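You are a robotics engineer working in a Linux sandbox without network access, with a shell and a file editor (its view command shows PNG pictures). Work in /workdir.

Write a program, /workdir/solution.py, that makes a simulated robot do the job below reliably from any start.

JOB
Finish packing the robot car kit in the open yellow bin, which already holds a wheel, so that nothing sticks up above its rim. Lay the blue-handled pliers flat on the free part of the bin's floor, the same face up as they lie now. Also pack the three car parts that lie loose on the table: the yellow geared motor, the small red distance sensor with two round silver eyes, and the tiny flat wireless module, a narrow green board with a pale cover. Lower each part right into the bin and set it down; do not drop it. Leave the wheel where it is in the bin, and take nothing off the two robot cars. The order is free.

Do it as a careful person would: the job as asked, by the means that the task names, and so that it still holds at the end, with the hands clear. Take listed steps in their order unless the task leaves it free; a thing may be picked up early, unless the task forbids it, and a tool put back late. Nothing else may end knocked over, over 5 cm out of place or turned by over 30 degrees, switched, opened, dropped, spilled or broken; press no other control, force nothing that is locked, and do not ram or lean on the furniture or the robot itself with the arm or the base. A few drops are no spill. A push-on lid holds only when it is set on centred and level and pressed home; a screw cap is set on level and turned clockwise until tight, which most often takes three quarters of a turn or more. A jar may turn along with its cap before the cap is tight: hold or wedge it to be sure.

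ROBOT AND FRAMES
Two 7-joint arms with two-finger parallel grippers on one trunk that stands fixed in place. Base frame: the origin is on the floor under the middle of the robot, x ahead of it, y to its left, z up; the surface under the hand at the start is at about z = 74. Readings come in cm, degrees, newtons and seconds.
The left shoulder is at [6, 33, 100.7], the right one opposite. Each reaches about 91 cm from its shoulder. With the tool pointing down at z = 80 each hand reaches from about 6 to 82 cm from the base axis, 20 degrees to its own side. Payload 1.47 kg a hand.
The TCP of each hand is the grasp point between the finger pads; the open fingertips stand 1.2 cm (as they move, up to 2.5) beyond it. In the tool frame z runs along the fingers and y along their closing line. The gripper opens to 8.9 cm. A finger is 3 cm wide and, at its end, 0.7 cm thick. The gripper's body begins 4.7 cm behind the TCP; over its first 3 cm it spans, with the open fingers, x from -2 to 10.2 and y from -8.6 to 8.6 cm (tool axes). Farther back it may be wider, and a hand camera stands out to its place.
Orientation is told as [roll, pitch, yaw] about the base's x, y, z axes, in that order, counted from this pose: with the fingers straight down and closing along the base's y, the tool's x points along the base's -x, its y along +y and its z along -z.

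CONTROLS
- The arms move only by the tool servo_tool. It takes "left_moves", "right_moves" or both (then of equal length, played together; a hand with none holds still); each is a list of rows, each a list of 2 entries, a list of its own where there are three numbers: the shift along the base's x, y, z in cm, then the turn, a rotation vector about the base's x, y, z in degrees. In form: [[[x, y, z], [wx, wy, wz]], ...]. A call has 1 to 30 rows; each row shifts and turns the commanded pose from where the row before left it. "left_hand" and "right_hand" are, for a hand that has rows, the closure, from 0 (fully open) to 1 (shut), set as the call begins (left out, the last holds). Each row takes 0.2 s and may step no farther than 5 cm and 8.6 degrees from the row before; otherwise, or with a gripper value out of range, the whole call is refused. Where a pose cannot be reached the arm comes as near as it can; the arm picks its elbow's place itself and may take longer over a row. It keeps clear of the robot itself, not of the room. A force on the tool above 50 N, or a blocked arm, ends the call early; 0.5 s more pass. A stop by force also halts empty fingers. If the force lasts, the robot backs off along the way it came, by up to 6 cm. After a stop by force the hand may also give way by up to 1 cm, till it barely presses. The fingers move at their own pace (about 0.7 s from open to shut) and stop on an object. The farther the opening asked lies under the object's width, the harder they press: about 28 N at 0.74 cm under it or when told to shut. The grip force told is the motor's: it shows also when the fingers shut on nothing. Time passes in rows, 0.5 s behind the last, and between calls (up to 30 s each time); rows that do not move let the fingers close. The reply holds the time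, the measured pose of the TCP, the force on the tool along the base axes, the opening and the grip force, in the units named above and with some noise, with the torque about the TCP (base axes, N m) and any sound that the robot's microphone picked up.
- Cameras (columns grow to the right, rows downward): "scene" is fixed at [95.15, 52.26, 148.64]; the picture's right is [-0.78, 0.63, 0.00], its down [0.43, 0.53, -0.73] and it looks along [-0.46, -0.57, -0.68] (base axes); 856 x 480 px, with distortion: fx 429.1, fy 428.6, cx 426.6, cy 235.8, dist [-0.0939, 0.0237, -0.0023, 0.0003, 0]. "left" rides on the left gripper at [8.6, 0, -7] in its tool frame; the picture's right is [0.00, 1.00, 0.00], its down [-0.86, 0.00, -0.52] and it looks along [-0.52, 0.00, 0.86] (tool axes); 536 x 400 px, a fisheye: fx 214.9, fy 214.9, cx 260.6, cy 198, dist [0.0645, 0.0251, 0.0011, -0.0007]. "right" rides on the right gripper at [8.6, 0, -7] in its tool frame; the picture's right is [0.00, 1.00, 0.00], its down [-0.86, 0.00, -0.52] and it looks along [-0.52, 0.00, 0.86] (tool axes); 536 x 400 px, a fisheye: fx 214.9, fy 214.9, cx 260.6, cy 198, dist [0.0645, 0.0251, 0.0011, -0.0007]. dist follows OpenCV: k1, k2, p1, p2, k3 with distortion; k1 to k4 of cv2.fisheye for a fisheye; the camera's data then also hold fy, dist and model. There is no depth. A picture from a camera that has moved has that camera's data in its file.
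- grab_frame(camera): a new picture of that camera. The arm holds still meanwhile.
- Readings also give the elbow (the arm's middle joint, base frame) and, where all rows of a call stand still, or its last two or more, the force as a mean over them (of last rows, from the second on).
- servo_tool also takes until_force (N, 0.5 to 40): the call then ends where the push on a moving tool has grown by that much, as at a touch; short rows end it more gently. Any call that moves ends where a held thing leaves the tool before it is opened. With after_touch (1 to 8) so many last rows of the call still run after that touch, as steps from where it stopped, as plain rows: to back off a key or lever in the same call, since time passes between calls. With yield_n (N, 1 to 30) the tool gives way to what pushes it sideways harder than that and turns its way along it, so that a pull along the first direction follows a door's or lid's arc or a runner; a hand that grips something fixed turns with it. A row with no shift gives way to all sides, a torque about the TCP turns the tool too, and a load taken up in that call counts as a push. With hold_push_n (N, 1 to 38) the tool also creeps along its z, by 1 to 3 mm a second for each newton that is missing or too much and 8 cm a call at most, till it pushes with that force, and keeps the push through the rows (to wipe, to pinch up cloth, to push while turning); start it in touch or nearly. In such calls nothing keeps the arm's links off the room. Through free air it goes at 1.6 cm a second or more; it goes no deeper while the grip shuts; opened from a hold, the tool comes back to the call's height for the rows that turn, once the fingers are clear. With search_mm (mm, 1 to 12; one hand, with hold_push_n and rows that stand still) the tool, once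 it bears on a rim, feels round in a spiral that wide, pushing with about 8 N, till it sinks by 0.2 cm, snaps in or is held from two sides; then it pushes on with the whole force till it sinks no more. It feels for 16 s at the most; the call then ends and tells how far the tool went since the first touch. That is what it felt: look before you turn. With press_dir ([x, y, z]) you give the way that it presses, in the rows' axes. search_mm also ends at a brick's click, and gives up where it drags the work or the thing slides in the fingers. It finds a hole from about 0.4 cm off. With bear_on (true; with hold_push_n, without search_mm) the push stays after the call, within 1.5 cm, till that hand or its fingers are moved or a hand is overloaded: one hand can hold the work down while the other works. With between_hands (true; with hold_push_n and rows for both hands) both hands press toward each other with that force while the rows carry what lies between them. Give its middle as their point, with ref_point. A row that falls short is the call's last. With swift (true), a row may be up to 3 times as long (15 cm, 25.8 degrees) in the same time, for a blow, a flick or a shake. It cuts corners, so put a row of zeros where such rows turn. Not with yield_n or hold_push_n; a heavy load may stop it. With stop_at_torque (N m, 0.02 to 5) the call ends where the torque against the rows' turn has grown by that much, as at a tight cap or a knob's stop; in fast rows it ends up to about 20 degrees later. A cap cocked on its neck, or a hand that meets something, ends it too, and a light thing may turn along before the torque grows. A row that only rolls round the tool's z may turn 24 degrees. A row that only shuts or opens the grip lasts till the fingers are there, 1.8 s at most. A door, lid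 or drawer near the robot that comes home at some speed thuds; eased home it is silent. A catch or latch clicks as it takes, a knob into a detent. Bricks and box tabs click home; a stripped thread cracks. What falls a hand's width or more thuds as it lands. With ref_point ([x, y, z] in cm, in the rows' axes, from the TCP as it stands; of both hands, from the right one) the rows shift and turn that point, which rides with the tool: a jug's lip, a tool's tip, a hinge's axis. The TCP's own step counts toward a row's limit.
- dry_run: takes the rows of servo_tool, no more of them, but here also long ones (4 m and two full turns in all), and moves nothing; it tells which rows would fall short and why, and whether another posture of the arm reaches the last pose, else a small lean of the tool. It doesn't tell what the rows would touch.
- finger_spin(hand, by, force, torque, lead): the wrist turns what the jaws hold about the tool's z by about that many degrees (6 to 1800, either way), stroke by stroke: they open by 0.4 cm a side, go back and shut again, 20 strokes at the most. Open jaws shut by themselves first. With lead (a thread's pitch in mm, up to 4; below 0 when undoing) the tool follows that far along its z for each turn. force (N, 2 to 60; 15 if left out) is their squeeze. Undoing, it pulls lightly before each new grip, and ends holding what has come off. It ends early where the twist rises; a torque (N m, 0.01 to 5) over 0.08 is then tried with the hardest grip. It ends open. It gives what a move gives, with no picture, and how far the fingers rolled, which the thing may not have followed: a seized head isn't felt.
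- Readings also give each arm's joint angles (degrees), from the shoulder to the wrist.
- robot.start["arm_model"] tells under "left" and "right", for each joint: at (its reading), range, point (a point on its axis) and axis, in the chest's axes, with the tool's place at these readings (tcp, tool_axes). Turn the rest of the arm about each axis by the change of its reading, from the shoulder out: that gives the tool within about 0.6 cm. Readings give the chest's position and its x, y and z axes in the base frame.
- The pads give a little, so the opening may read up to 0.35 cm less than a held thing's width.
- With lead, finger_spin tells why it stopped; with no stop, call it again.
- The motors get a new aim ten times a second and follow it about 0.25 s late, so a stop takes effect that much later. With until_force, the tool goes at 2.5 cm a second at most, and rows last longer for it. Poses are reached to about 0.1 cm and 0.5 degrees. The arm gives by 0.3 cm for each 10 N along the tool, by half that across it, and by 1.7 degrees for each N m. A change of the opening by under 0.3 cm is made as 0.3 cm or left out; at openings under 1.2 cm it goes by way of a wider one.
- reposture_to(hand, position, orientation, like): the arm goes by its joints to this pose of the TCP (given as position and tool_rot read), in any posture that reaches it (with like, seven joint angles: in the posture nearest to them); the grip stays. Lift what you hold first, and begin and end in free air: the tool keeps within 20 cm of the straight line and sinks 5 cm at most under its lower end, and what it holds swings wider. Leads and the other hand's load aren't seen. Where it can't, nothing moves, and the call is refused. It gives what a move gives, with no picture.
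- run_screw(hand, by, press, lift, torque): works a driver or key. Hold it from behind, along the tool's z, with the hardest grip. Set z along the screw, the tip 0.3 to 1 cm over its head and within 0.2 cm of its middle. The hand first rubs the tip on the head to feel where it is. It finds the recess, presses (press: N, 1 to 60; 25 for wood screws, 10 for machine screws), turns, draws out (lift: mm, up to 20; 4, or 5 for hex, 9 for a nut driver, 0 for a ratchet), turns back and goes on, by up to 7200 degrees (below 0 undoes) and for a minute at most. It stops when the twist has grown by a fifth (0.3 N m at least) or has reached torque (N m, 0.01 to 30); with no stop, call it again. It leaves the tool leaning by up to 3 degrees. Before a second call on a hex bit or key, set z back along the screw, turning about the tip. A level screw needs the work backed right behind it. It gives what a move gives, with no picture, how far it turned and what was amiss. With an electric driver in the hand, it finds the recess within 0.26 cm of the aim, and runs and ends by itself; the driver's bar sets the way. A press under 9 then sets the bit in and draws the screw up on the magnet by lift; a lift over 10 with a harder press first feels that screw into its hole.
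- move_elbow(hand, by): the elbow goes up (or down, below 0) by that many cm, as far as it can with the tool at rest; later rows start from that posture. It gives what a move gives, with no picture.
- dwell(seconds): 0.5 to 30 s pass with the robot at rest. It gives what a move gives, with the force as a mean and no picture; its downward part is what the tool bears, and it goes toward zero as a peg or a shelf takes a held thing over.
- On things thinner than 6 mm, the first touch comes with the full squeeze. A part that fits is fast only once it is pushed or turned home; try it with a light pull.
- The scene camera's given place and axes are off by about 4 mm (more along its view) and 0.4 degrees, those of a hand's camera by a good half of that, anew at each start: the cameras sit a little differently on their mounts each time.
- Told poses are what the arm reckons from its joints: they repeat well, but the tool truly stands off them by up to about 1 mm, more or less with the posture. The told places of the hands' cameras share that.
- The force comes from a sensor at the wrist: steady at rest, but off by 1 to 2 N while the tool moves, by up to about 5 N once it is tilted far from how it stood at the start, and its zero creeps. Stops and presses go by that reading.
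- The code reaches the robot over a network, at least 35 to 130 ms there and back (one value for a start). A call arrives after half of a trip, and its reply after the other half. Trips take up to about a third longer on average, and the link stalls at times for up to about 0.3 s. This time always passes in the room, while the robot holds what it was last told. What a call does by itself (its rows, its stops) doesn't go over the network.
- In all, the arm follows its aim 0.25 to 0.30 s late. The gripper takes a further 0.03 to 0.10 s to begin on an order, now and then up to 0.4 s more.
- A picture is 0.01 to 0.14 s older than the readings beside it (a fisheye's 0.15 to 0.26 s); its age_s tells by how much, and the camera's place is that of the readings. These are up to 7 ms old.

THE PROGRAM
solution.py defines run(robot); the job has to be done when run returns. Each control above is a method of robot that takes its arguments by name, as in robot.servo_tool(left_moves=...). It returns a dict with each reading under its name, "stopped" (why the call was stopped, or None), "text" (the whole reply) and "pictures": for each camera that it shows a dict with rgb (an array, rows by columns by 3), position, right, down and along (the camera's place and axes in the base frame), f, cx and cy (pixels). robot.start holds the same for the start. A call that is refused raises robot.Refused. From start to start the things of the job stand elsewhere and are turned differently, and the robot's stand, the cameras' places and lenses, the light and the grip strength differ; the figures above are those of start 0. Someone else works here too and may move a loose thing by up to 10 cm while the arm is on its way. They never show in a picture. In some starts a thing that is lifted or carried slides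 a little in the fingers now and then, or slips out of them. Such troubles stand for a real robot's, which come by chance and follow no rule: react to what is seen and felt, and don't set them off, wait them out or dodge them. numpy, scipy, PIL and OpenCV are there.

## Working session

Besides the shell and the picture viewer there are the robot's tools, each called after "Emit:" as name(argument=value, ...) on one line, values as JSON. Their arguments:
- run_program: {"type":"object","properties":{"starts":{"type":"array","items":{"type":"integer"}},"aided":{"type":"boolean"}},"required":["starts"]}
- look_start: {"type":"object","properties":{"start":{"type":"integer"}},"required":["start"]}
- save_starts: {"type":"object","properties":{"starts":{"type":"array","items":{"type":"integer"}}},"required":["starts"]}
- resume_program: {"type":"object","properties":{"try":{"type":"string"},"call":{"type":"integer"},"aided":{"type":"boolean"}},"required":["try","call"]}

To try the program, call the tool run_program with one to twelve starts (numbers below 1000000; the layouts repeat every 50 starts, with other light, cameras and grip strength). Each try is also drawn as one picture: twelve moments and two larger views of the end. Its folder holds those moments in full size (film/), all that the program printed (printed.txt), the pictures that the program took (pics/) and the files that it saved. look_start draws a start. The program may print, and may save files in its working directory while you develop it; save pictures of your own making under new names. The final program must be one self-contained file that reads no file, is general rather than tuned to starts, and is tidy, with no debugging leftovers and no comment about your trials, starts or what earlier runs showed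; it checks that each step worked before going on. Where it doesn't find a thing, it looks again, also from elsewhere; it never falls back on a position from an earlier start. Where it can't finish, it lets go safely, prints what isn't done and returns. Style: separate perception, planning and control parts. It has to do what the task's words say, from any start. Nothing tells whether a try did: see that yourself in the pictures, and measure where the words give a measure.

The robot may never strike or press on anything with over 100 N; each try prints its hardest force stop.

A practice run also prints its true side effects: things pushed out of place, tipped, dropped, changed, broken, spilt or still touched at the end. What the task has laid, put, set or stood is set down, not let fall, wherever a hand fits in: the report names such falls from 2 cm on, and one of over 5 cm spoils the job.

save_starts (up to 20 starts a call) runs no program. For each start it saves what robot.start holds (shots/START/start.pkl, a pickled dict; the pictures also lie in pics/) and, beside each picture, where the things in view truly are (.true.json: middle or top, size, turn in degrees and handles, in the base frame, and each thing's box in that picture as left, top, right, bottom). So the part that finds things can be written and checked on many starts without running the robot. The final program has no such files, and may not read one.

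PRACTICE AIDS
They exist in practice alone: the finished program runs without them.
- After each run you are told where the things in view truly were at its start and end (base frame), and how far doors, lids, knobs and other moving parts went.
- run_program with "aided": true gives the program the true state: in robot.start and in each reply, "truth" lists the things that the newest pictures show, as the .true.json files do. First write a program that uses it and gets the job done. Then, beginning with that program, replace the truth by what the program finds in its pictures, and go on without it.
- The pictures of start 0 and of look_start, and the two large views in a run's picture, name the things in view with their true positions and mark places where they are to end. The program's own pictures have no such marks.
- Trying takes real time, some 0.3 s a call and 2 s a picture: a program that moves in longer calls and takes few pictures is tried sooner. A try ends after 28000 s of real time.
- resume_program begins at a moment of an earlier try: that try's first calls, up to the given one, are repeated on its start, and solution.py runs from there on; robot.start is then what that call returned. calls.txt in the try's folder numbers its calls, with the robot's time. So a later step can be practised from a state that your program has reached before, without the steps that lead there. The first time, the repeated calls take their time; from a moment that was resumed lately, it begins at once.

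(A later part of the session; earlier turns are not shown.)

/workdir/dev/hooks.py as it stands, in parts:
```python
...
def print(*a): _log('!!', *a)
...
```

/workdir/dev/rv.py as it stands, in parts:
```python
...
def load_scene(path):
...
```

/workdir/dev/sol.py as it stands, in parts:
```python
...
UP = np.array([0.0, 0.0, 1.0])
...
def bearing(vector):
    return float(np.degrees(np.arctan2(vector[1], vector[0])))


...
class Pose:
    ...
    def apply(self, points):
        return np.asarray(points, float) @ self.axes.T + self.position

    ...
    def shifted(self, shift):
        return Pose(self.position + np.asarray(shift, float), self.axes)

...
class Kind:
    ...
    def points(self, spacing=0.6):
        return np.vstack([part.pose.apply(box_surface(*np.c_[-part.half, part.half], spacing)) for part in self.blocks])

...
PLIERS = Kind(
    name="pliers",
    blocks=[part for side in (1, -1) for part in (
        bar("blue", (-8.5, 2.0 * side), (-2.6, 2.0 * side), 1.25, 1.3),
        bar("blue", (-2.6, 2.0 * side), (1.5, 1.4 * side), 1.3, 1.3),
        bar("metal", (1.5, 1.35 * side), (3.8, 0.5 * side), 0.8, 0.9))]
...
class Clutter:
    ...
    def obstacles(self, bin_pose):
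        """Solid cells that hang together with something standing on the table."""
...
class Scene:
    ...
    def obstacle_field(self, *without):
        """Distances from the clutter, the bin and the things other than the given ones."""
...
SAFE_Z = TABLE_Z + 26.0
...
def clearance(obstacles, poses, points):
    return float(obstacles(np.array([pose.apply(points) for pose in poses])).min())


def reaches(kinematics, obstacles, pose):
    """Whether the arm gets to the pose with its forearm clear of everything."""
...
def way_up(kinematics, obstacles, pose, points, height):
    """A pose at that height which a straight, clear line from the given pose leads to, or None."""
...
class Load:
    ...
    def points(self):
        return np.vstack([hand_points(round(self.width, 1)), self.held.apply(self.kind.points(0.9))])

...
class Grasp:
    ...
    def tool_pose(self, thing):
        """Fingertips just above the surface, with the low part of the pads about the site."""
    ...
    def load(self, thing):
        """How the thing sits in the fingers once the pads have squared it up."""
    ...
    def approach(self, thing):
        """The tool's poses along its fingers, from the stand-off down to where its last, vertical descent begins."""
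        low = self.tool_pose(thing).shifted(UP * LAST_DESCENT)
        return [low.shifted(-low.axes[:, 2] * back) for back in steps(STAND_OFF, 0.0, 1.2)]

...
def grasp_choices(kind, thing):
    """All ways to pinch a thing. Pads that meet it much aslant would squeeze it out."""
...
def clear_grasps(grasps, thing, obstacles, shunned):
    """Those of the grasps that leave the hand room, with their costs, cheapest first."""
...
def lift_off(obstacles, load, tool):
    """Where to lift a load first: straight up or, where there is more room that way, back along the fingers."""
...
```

```bash
cd /workdir/dev; cat > t_c.py <<'E'
from rv import *
sc,K,tools,joints,loads=load_scene('060_start42/scene113.gz')
p=sc.loose[PLIERS].pose; ob=sc.obstacle_field(PLIERS)
print(p.position,bearing(p.axes[:,0]))
G=list(clear_grasps(grasp_choices(PLIERS,p),p,ob,[])); print(len(G))
for c,g in G[:3]:
    tool,so,ld=g.tool_pose(p),g.approach(p)[0],g.load(p)
    lo=lift_off(ob,ld,tool)
    print('%.2f'%c,g.site.point,g.tilt,[reaches(k,ob,tool) for k in K.values()],[way_up(k,ob,lo,ld.points,SAFE_Z) is not None for k in K.values()],'lift',lo.position-tool.position, 'clear',clearance(ob,[lo],ld.points),clearance(ob,[tool],ld.points))
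    for z in range(0,22,2):
        P=tool.shifted(UP*z).apply(ld.points); d=ob(P); print('  ',z,'%.2f'%d.min(),P[d.argmin()])
c=sc.clutter; O=c.obstacles(sc.bin_pose)
H=(O*np.arange(1,O.shape[2]+1)).max(2)*0.5
im=cv2.applyColorMap((H*12).clip(0,255).astype(np.uint8),cv2.COLORMAP_JET); im[H==0]=255
for q in p.apply(PLIERS.points()): im[tuple(((q[:2]-c.LOW[:2])/c.CELL).round().astype(int))]=0
cv2.imwrite('/workdir/pics/a.png',cv2.resize(im[::-1,::-1],None,fx=3,fy=3,interpolation=cv2.INTER_NEAREST))
E
python3 t_c.py
```

```text
[62.83  2.06 74.8 ] -89.80013100169856
0
```

View /workdir/pics/a.png

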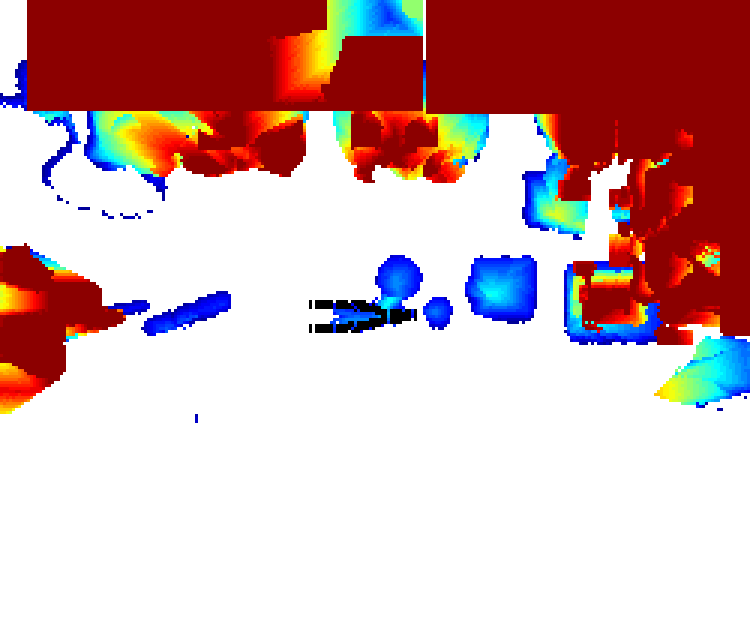

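```bash
cd /workdir; ls; wc -l src/*; ls runs | tail -20; cat src/f_space.py
```

```text
bak
build.sh
dev
pics
runs
shots
solution.py
src
start0
truth.py
try.sh
    21 src/a_head.py
   198 src/b_geometry.py
   144 src/bb_things.py
   147 src/c_view.py
   231 src/d_match.py
    95 src/e_bin.py
   185 src/f_space.py
   633 src/g_plan.py
   679 src/h_control.py
  2333 total
058_start329
058_start352
058_start362
058_start368
058_start388
059_start40
059_start41
059_start42
059_start43
059_start44
059_start45
059_start46
059_start47
059_start48
059_start49
060_start40
060_start42
060_start46
060_start47
060_start48

class Field:
    """Distances to the nearest obstacle on a grid; outside the grid the nearest cell counts."""

    def __init__(self, origin, cell, values):
        self.origin, self.cell, self.values = np.asarray(origin, float), cell, values.astype(np.float32)

    def __call__(self, points):
        places = ((points - self.origin) / self.cell).reshape(-1, 3).T
        return ndimage.map_coordinates(self.values, places, order=1, mode="nearest").reshape(points.shape[:-1])


class Clutter:
    """The room that other things may take up: all that no camera has looked through onto the bare table."""
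    CELL = 0.5
    LOW = np.array([10.25, -62.25, TABLE_Z + 0.25])
    HIGH = np.array([115.25, 62.25, TABLE_Z + 31.25])
    TALLEST = 21.0
    OVERHANG = 14.0

    def __init__(self):
        self.axes = [steps(low, high, self.CELL) for low, high in zip(self.LOW, self.HIGH)]
        self.solid = np.ones([len(axis) for axis in self.axes], bool)
        self.solid[:, :, self.axes[2] > TABLE_Z + self.TALLEST] = False
        self.table = np.zeros(self.solid.shape[:2], bool)
        self.cached = None

    def carve(self, view, sightings, bin_pose):
        """Clear what a view shows to be empty. The bin and the things to pack are kept apart, as models.

        The line of sight to a thing is cleared only at its own level, as thin wires may cross it higher up.
        """
        empty = view.bare.astype(np.uint8)
        yellow = cv2.dilate((likeness("yellow", view.colour) > 0.4).astype(np.uint8), np.ones((9, 9), np.uint8))
        cells = np.argwhere(self.solid)
        points = (self.LOW + cells * self.CELL).astype(np.float32)
        offsets = points - view.pose.position
        ranges = np.linalg.norm(offsets, axis=1)
        near = (ranges < 60) & (offsets[:, 2] < -0.3 * ranges)
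        cells, points, offsets, ranges = cells[near], points[near], offsets[near], ranges[near]
        if not len(cells):
            return
        pixels = view.pixels(points)
        needed = np.maximum(0.2 * view.camera.focal[0] / ranges, 1.0)

        def inside(mask):
            return sample(cv2.distanceTransform(mask * view.visible, cv2.DIST_L2, 3), pixels) > needed

        free = inside(empty)
        for sighting in sightings:
            top = sighting.pose.apply(sighting.kind.points(20.0))[:, 2].max()
            free |= (points[:, 2] < top + self.CELL) & inside(empty | view.patch(sighting, 7))
        self.table[tuple(cells[free & (cells[:, 2] == 0), :2].T)] = True
        rim_level = points + offsets * ((TABLE_Z + RIM_HEIGHT / 2 - points[:, 2]) / offsets[:, 2])[:, None]
        towards_bin = (np.abs(bin_pose.inverse().apply(rim_level)[:, :2]) < [14, 18]).all(1)
        free |= towards_bin & (points[:, 2] > TABLE_Z + RIM_HEIGHT) & inside(empty | yellow)
        self.solid[tuple(cells[free].T)] = False
        self.cached = None

    def table_top(self):
        """The columns within the rectangle about the large stretches of bare table, less a margin."""
        _, labels, stats, _ = cv2.connectedComponentsWithStats(self.table.astype(np.uint8))
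        areas = stats[labels, cv2.CC_STAT_AREA] * self.table
        outline = cv2.minAreaRect(np.argwhere(areas >= 0.05 * areas.max())[:, ::-1].astype(np.int32))
        top = cv2.fillConvexPoly(np.zeros(self.table.shape, np.uint8), cv2.boxPoints(outline).astype(np.int32), 1)
        return cv2.erode(top, np.ones((13, 13), np.uint8)) > 0

    def obstacles(self, bin_pose):
        """Solid cells that hang together with something standing on the table."""
        columns = lattice(self.axes[0], self.axes[1], [TABLE_Z])
        local = np.abs(bin_pose.inverse().apply(columns)[:, :2]).reshape(self.table.shape + (2,))
        under_bin = (local < [10.5, 14.7]).all(2)
        standing = self.solid[:, :, 0] & self.table_top() & ~under_bin
        apart = ndimage.distance_transform_edt(~standing) * self.CELL
        overhang = np.minimum(self.OVERHANG, 2.0 + 3.0 * (self.axes[2] - TABLE_Z))
        solid = self.solid & (apart[..., None] < overhang) & ~under_bin[..., None]
        roots = solid & (self.axes[2] < TABLE_Z + self.CELL)
        return ndimage.binary_dilation(roots, np.ones((3, 3, 3)), int(self.TALLEST / self.CELL), solid)

    def distances(self, bin_pose):
        if self.cached is None:
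            apart = ndimage.distance_transform_edt(~self.obstacles(bin_pose)) * self.CELL
            self.cached = Field(self.LOW, self.CELL, apart)
        return self.cached


class Watch:
    """Tells from pictures of the fixed camera how far the bulk of the clutter near a place has been pushed."""
    LAYER = 10

    def __init__(self, picture, scene, place):
        clutter = scene.clutter
        inner = ndimage.distance_transform_edt(clutter.obstacles(scene.bin_pose)[:, :, self.LAYER]).ravel() > 4
        columns = lattice(*clutter.axes[:2], [clutter.axes[2][self.LAYER]])
        bulk = columns[inner & (np.linalg.norm(columns - place, axis=1) < 14)]
        camera = Camera.told_pose(picture).inverse()
        self.scale = camera.apply(place)[2] / picture["f"]
        self.grey = cv2.cvtColor(picture["rgb"], cv2.COLOR_RGB2GRAY)
        mask = np.zeros_like(self.grey)
        if len(bulk):
            lens = np.array([[picture["f"], 0, picture["cx"]], [0, picture["fy"], picture["cy"]], [0, 0, 1]])
            distortion = np.array(picture["dist"], float)
            for pixel in cv2.projectPoints(camera.apply(bulk), np.zeros(3), np.zeros(3), lens, distortion)[0]:
                cv2.circle(mask, pixel[0].round().astype(int).tolist(), 2, 1, -1)
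        self.corners = cv2.goodFeaturesToTrack(self.grey, 100, 0.02, 3, mask=mask)

    def shift(self, picture):
        """The median shift of the corners that can be followed there and back; zero if too few can."""
        if self.corners is None:
            return 0.0
        grey = cv2.cvtColor(picture["rgb"], cv2.COLOR_RGB2GRAY)
        there = cv2.calcOpticalFlowPyrLK(self.grey, grey, self.corners, None, winSize=(11, 11), maxLevel=2)[0]
        back = cv2.calcOpticalFlowPyrLK(grey, self.grey, there, None, winSize=(11, 11), maxLevel=2)[0]
        shifts = np.linalg.norm(there - self.corners, axis=-1)[np.linalg.norm(back - self.corners, axis=-1) < 1.0]
        return float(np.median(shifts)) * self.scale if len(shifts) >= 8 else 0.0


@dataclass
class Scene:
    """All that is known of the table. The wheel and the packed things are kept in the bin's frame."""
    bin_pose: Pose
    wheel: np.ndarray
    clutter: Clutter = field(default_factory=Clutter)
    loose: dict = field(default_factory=dict)
    packed: dict = field(default_factory=dict)

    def guess(self, kind, pose):
        """Note where a thing should lie; it has to be looked for before it is taken."""
        self.loose[kind] = Sighting(kind, pose, 0.0)

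    def in_bin(self, point):
        return bool((np.abs(self.bin_pose.inverse().apply(point)[:2]) < [7.3, 11.5]).all())

    def on_bin_floor(self, point):
        from_wheel = np.linalg.norm(self.bin_pose.inverse().apply(point)[:2] - self.wheel)
        return self.in_bin(point) and from_wheel > WHEEL_RADIUS - 0.5

    def lies_clear(self, kind):
        """Whether a packed thing lies beside the wheel and the others rather than on them."""
        fixed, packed = self.prisms(self.packed[kind].apply(kind.points()), kind)
        return min(apart.min() for apart, _ in fixed[-1:] + packed) > -0.55

    def done(self, kind):
        return kind in self.packed and kind not in self.loose

    def prisms(self, places, *without):
        """For the bin's walls and wheel, and for what is packed: level distances from places in the bin, and tops."""
        def prism(part):
            corners = part.pose.apply(lattice(*np.c_[-part.half, part.half]))
            axes = turn(bearing(part.pose.axes[:, 0]))
            half = np.abs((corners - part.pose.position) @ axes).max(0)
            upright = Block(part.colour, Pose(part.pose.position, axes), np.r_[half[:2], 1e3])
            return upright.distance(places), corners[:, 2].max()

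        wheel = (np.linalg.norm(places[..., :2] - self.wheel, axis=-1) - WHEEL_RADIUS, WHEEL_HEIGHT)
        packed = [prism(replace(part, pose=pose @ part.pose))
                  for kind, pose in self.packed.items() if kind not in without for part in kind.blocks]
        return [prism(wall) for wall in BIN_WALLS] + [wheel], packed

    def obstacle_field(self, *without):
        """Distances from the clutter, the bin and the things other than the given ones."""
        clutter = self.clutter
        values = clutter.distances(self.bin_pose).values.copy()
        places = lattice(clutter.axes[0], clutter.axes[1], [TABLE_Z]).reshape(values.shape[:2] + (3,))
        near = np.linalg.norm(places - self.bin_pose.position, axis=-1) < 30
        fixed, packed = self.prisms(self.bin_pose.inverse().apply(places[near]), *without)
        values[near] = np.minimum(values[near], prism_distances(fixed + packed, clutter.axes[2] - TABLE_Z))
        for kind, sighting in self.loose.items():
            if kind not in without:
                near = np.linalg.norm(places - sighting.pose.position, axis=-1) < 18
                points = places[near][:, None] + np.outer(clutter.axes[2] - TABLE_Z, UP)
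                values[near] = np.minimum(values[near], kind.distance(sighting.pose.inverse().apply(points)))
        return Field(clutter.LOW, clutter.CELL, values)


def prism_distances(prisms, heights):
    """Distances from upright prisms, for each of their places and each of the heights."""
    result = np.float32(100.0)
    for apart, top in prisms:
        above = (heights - top).astype(np.float32)
        apart = apart[..., None].astype(np.float32)
        distance = np.hypot(np.maximum(apart, 0), np.maximum(above, 0)) + np.minimum(np.maximum(apart, above), 0)
        result = np.minimum(result, distance)
    return result
```

```bash
cd /workdir; cat src/a_head.py src/b_geometry.py src/bb_things.py
```

```text
"""Pack the pliers, the geared motor, the distance sensor and the wireless module into the yellow bin.

The hands' cameras survey the table: they find the bin and the things, and map the room that is free. Each thing is
then looked at from close by, pinched, carried over the bin and lowered until it touches the floor. A part that lies
where no hand fits, such as under a car, is first raked into the open with the pliers.

Parts: geometry (hand, arm, things, bin), perception (camera pictures only), planning (viewpoints, grasps, set-downs,
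paths, rake strokes) and control (moves and the job itself). Lengths are in cm, angles in degrees, forces in N.
"""
import contextlib
import functools
import heapq
import itertools
from dataclasses import dataclass, field, replace

import cv2
import numpy as np
from scipy import ndimage
from scipy.optimize import minimize
from scipy.spatial.transform import Rotation

# ======================================================================================================
# Geometry
# ======================================================================================================

TABLE_Z = 74.0
FULL_OPENING = 8.9
ANY_ANGLE = 181.0
FINGERS_DOWN = np.diag([-1.0, 1.0, -1.0])
UP = np.array([0.0, 0.0, 1.0])


def turn(yaw=0.0, pitch=0.0, roll=0.0):
    return Rotation.from_euler("ZYX", [yaw, pitch, roll], degrees=True).as_matrix()


def tool_axes(yaw, tilt=0.0, lean=0.0):
    """Tool axes as columns. Tilt raises the camera's side, lean turns about the fingers' width."""
    return turn(yaw, tilt, lean) @ FINGERS_DOWN


def tool_angles(axes):
    """Yaw, tilt and lean of the tool."""
    return Rotation.from_matrix(axes @ FINGERS_DOWN).as_euler("ZYX", degrees=True)


def wrap(angle):
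    return (angle + 180.0) % 360.0 - 180.0


def bearing(vector):
    return float(np.degrees(np.arctan2(vector[1], vector[0])))


def heading(angle):
    return turn(angle)[:, 0]


def steps(low, high, spacing):
    return np.linspace(low, high, int(np.ceil(abs(high - low) / spacing - 1e-6)) + 1)


def lattice(*axes):
    return np.stack(np.meshgrid(*axes, indexing="ij"), -1).reshape(-1, len(axes)).astype(float)


def segment(a, b, spacing):
    a, b = np.asarray(a, float), np.asarray(b, float)
    return np.linspace(a, b, len(steps(0, np.linalg.norm(b - a), spacing)))


def polyline(corners, spacing):
    return np.vstack([segment(a, b, spacing) for a, b in zip(corners[:-1], corners[1:])])


def box_surface(x, y, z, spacing):
    points = lattice(*(steps(*span, spacing) for span in (x, y, z)))
    low, high = points.min(0), points.max(0)
    return points[(np.isclose(points, low) | np.isclose(points, high)).any(1)]


@dataclass
class Pose:
    """A place and axes (as columns) in the frame of whatever holds it."""
    position: np.ndarray
    axes: np.ndarray

    def apply(self, points):
        return np.asarray(points, float) @ self.axes.T + self.position

    def inverse(self):
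        return Pose(-self.position @ self.axes, self.axes.T)

    def shifted(self, shift):
        return Pose(self.position + np.asarray(shift, float), self.axes)

    def __matmul__(self, other):
        return Pose(self.apply(other.position), self.axes @ other.axes)


def angle_between(first, second):
    return np.degrees(np.arccos(np.clip(((first * second).sum() - 1) / 2, -1, 1)))


def alike(a, b, distance=0.8, angle=25.0):
    return np.linalg.norm(a.position - b.position) < distance and angle_between(a.axes, b.axes) < angle


def flat_pose(x, y, yaw, z=TABLE_Z):
    return Pose(np.array([x, y, z], float), turn(yaw))


def tip_reach(opening):
    """How far the fingertips stand beyond the TCP; the linkage pushes them out as they close."""
    return np.sqrt(5.5 ** 2 - (opening / 2 - 0.9) ** 2) - 3.0


def finger_parts(opening):
    """Point sets of the tips, shanks and links of both fingers, in the tool frame."""
    tip, inner = tip_reach(opening), opening / 2
    knuckle = np.array([0.0, 5.3 + 0.42 * opening, -3.6 - 0.25 * opening])
    link = polyline([[0, inner + 0.2, tip - 4], [0, inner + 1.5, tip - 3.3], knuckle,
                     [0, 5.0, knuckle[2] - 2.3]], 0.7)
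    parts = [box_surface((-1.5, 1.5), (inner, inner + 0.7), (tip - 1.0, tip), 0.75),
             box_surface((-1.5, 1.5), (inner, inner + 1.0), (tip - 4.0, tip - 1.0), 1.0),
             np.vstack([link + [side, 0, 0] for side in (-0.6, 0.6)])]
    return parts + [part * [1, -1, 1] for part in parts]


def body_points():
    """Surface points of the gripper's body, its camera and the wrist flange, in the tool frame."""
    parts = [box_surface((-5.7, -3.3), (-1.6, 1.6), (-11.6, -8.0), 1.2),
             lattice(steps(-2, 3, 1.7), steps(-4, 4, 1.6), [-4.6]),
             segment([3.6, 0, -11.3], [8, 0, -8.4], 0.6)]
    for z in steps(-4.6, -15.1, 1.0):
        share = (-4.6 - z) / 10.5
        back, front = -2 - 1.7 * share, 3 + 0.7 * share
        half, cut = 5.25 - 0.55 * share ** 2, 0.8 + 1.7 * share
        side = polyline([[back, 0, z], [back, half - cut, z], [back + cut, half, z], [front - cut, half, z],
                         [front, half - cut, z], [front, 0, z]], 1.3)
        parts += [side, side * [1, -1, 1]]
    for y in (-1.3, 0.0, 1.3):
        parts.append(polyline([[7.4, y, -7.5], [9.6, y, -6.3], [10.9, y, -8.3], [8.9, y, -9.5], [7.4, y, -7.5]], 1.0))
    circle = np.array([heading(angle) for angle in range(0, 360, 20)])
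    parts += [circle * 4.6 + [0, 0, z] for z in steps(-16.5, -28.5, 1.5)]
    return np.unique(np.vstack(parts).round(2), axis=0)


BODY_POINTS = body_points()


@functools.lru_cache(maxsize=None)
def hand_points(opening):
    return np.vstack(finger_parts(opening) + [BODY_POINTS])


class Kinematics:
    """One arm's chain, built from the robot's own model."""
    SHOULDER_ROOM = 26.0

    def __init__(self, start, hand):
        model = start["arm_model"][hand]
        chest = Pose(np.array(start["chest position"]), np.array(start["chest axes"]).T)
        self.at = np.radians(model["at"])
        self.low, self.high = np.radians(model["range"]).T + [[0.06], [-0.06]]
        self.high[3] = min(self.high[3], np.radians(170))
        self.points = chest.apply(model["point"])
        self.axes = np.array(model["axis"]) @ chest.axes.T
        self.axes /= np.linalg.norm(self.axes, axis=1, keepdims=True)
        self.tool = chest @ Pose(np.array(model["tcp"]),
                                 Rotation.from_matrix(np.array(model["tool_axes"]).T).as_matrix())
        self.shoulder = self.points[0]

    def forward(self, joints):
        """The tool's pose, and a point on and the direction of each joint's axis."""
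        rotation, shift = np.eye(3), np.zeros(3)
        points, axes = np.zeros((7, 3)), np.zeros((7, 3))
        for i, step in enumerate(Rotation.from_rotvec(self.axes * (joints - self.at)[:, None]).as_matrix()):
            points[i], axes[i] = rotation @ self.points[i] + shift, rotation @ self.axes[i]
            rotation = rotation @ step
            shift = points[i] - rotation @ self.points[i]
        return Pose(shift, rotation) @ self.tool, points, axes

    def tracks(self, joints, poses):
        """Whether the arm can go through the poses without a jump of its joints or a straight wrist."""
        for pose in poses:
            last, joints = joints, self.solve(pose, joints)
            if joints is None or np.abs(joints - last).max() > 0.7 or joints[5] < 0.1:
                return False
        return True

    def elbow_up(self, pose):
        """Rough joint angles for a pose, with the elbow up."""
        azimuth = bearing(pose.position - 28 * pose.axes[:, 2] - self.shoulder)
        joints = np.array([np.radians(azimuth) * self.axes[0, 2], 0.3, 0.0, 1.6, 0.0, 1.2, 0.0])
        tool, _, axes = self.forward(joints)
        joints[6] = np.radians(wrap(tool_angles(pose.axes)[0] - tool_angles(tool.axes)[0])) * np.sign(axes[6, 2])
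        return joints

    def solve(self, pose, near=None):
        """Joint angles (radians) for the pose, elbow up or near the given ones.

        None where the pose is out of reach or takes the wrist too near the other shoulder.
        """
        joints = self.elbow_up(pose) if near is None else near
        for _ in range(40):
            joints = np.clip(joints, self.low, self.high)
            tool, points, axes = self.forward(joints)
            error = np.r_[pose.position - tool.position,
                          20 * Rotation.from_matrix(pose.axes @ tool.axes.T).as_rotvec()]
            if np.linalg.norm(error) < 0.05:
                apart = np.linalg.norm(points - self.shoulder * [1, -1, 1], axis=1).min()
                return joints if apart > self.SHOULDER_ROOM else None
            jacobian = np.vstack([np.cross(axes, tool.position - points).T, 20 * axes.T])
            jacobian[:, 2] = 0.0
            step = np.linalg.solve(jacobian.T @ jacobian + 0.5 * np.eye(7), jacobian.T @ error)
            joints = joints + step * min(1.0, 0.4 / np.abs(step).max())
        return None


@dataclass
class Block:
    colour: str
    pose: Pose
    half: np.ndarray

    def distance(self, points):
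        """Signed distance of points from the block."""
        beyond = np.abs(self.pose.inverse().apply(points)) - self.half
        return np.linalg.norm(np.maximum(beyond, 0), axis=-1) + np.minimum(beyond.max(-1), 0)


def block(colour, x, y, z):
    spans = np.array([x, y, z], float)
    return Block(colour, Pose(spans.mean(1), np.eye(3)), np.ptp(spans, axis=1) / 2)


def bar(colour, a, b, width, height):
    """A block lying along the level line from a to b."""
    a, b = np.array(a, float), np.array(b, float)
    return Block(colour, Pose(np.r_[(a + b) / 2, 0.0], turn(bearing(b - a))),
                 np.array([np.linalg.norm(b - a), width, height]) / 2)


@dataclass
class Site:
    """A place to pinch a thing, in its own frame: the line to close along and the width met there.

    On one handle of the pliers, `free_side` points to the other handle. That side has to ride higher,
    or the hinge swings open. Far from their middle, only much tilted pads meet enough of the handle to bear them.
    """
    point: tuple
    across: tuple
    width: float
    cost: float = 0.0
    free_side: tuple = None
    least_tilt: float = -90.0


@dataclass
class Mark:
    """A patch of colour that gives a thing away: where its middle may lie on the thing, and the range of its area."""
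    colour: str
    points: list
    area: tuple


@dataclass(eq=False)
class Kind:
    """A thing to pack: coloured blocks about its middle, with x along its length.

    It may rest at any of the `rolls` about its length. Its outline is sampled at the `grain`, and a match that
    scores `sure` or more is beyond doubt. The `slot` is the place in the bin that leaves room for the others, with x
    counted toward the wheel's side; for the pliers it is how far their front half may reach that way.
    """
    name: str
    blocks: list
    mark: Mark
    sites: list
    rolls: tuple
    grain: float
    sure: float
    slot: tuple

    @functools.lru_cache(maxsize=None)
    def points(self, spacing=0.6):
        return np.vstack([part.pose.apply(box_surface(*np.c_[-part.half, part.half], spacing)) for part in self.blocks])

    def distance(self, points):
        return np.min([part.distance(points) for part in self.blocks], axis=0)

    def resting(self, x, y, yaw, roll, floor=TABLE_Z):
        """Its pose when it lies on a level surface, rolled about its length."""
        axes = turn(yaw, 0, roll)
        return Pose(np.array([x, y, floor - (self.points(20.0) @ axes[2]).min()]), axes)


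PLIERS = Kind(
    name="pliers",
    blocks=[part for side in (1, -1) for part in (
        bar("blue", (-8.5, 2.0 * side), (-2.6, 2.0 * side), 1.25, 1.3),
        bar("blue", (-2.6, 2.0 * side), (1.5, 1.4 * side), 1.3, 1.3),
        bar("metal", (1.5, 1.35 * side), (3.8, 0.5 * side), 0.8, 0.9))]
    + [block("metal", (3.5, 6.2), (-1.15, 1.15), (-0.8, 0.5)), block("metal", (6.2, 8.6), (-0.65, 0.65), (-0.4, 0.4))],
    mark=Mark("blue", [(-3.5, 1.9, 0), (-3.5, -1.9, 0), (-3.5, 0, 0)], (4.0, 45.0)),
    sites=[Site((along, out * side, 0), (splay * side, 1, 0), 1.44, cost, (0, -side, 0), least_tilt)
           for side in (1, -1) for along, out, splay, cost, least_tilt in (
               (-2.0, 1.92, 0.1, 0.0, -90.0), (-3.2, 1.92, 0.1, 0.4, -90.0), (-5.3, 2.0, 0.0, 2.5, 55.0))],
    rolls=(0,), grain=0.25, sure=0.77, slot=(-1.0, 0.0))
HINGE = np.array([5.0, 0.0, 0.0])
MOTOR = Kind(
    name="geared motor",
    blocks=[block("yellow", (-0.4, 3.15), (-0.92, 0.92), (-1.1, 1.1)),
            block("yellow", (-1.55, -0.4), (-0.9, 0.9), (-0.9, 0.9)),
            block("pale", (-2.6, -1.55), (-0.75, 0.75), (-0.9, 0.9)),
            block("dark", (-3.1, -2.6), (-0.75, 0.75), (-0.85, 0.85))],
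    mark=Mark("yellow", [(0.8, 0, 0)], (4.0, 22.0)),
    sites=[Site((along, 0, 0), (0, 1, 0), 1.83, cost) for along, cost in ((0.5, 0.0), (1.8, 0.5), (-0.6, 0.6))]
    + [Site((0, 0, 0), (1, 0, 0), 6.35, 1.5)],
    rolls=(0,), grain=0.15, sure=0.58, slot=(3.3, -0.3))
SENSOR = Kind(
    name="distance sensor",
    blocks=[block("red", (-2.25, 2.25), (0.45, 0.65), (-1.05, 1.05))]
    + [block("metal", (middle - 0.72, middle + 0.72), (-0.8, 0.45), (-0.7, 0.7)) for middle in (-1.0, 1.0)],
    mark=Mark("red", [(0, 0.55, 0)], (0.3, 14.0)),
    sites=[Site((0, 0, 0), (0, 1, 0), 1.6), Site((0, 0, 0), (0, 0, 1), 2.1), Site((0, 0.2, 0), (1, 0, 0), 4.5, 0.5)],
    rolls=(17, 90, -90), grain=0.12, sure=0.74, slot=(3.8, -4.2))
MODULE = Kind(
    name="wireless module",
    blocks=[block("dark", (-1.9, -0.8), (-0.78, 0.78), (-0.25, 0.0)),
            block("white", (-0.8, 1.1), (-0.8, 0.8), (-0.25, 0.2)),
            block("green", (1.1, 1.87), (-0.78, 0.78), (-0.25, -0.05))],
    mark=Mark("green", [(1.5, 0, 0)], (0.2, 3.5)),
    sites=[Site((along, 0, 0), (0, 1, 0), 1.6, cost) for along, cost in ((0.0, 0.0), (-1.15, 0.6), (1.15, 0.6))]
    + [Site((0, 0, 0), (1, 0, 0), 3.8, 0.8)],
    rolls=(0,), grain=0.12, sure=0.59, slot=(3.8, -8.2))
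KINDS = (MODULE, PLIERS, MOTOR, SENSOR)

# The bin, in a frame on the table under its middle; its low front faces -y.
RIM_HEIGHT = 12.3
FLOOR_HEIGHT = 0.4
BIN_FACES = {"side": (1, 0, 0, 7.8), "back": (0, 1, 0, 12.2), "front": (0, -1, 0, 12.2),
             "top": (0, 0, 1, 0), "foot": (0, 0, -1, 0)}
HALF_OUTLINE = [
    ((7.47, -11.74, 12.3), (7.47, 11.65, 12.3), "side", "top"),
    ((0, 11.65, 12.3), (7.47, 11.65, 12.3), "back", "top"),
    ((7.11, -11.01, 0), (7.11, 11.14, 0), "side", "foot"),
    ((0, 11.14, 0), (7.11, 11.14, 0), "back", "foot"),
    ((0, -11.01, 0), (7.11, -11.01, 0), "front", "foot"),
    ((7.11, 11.14, 0), (7.47, 11.65, 12.3), "side", "back"),
    ((7.11, -11.01, 0), (7.47, -11.74, 12.3), "side", "front"),
    ((0, -11.75, 6.36), (6.5, -11.75, 6.36), "front", "top"),
    ((6.5, -11.75, 6.36), (6.5, -11.74, 12.3), "front", "top")]
BIN_EDGES = np.array([np.multiply(edge[:2], [side, 1, 1]) for side in (1, -1) for edge in HALF_OUTLINE])
BIN_EDGE_FACES = np.array([[np.multiply(BIN_FACES[face], [side, 1, 1, 1]) for face in edge[2:]]
                           for side in (1, -1) for edge in HALF_OUTLINE])
BIN_WALLS = [block("yellow", *spans) for spans in (
    ((6.85, 7.5), (-11.7, 11.7), (-1, 12.5)), ((-7.5, -6.85), (-11.7, 11.7), (-1, 12.5)),
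    ((-7, 7), (11.0, 11.7), (-1, 12.5)), ((-7, 7), (9.3, 11.1), (9.5, 11.3)), ((-7, 7), (-11.7, -10.9), (-1, 6.8)),
    ((6.3, 7.2), (-11.7, -11.0), (-1, 12.5)), ((-7.2, -6.3), (-11.7, -11.0), (-1, 12.5)))]
WHEEL_RADIUS = 3.3
WHEEL_HEIGHT = 2.9
```

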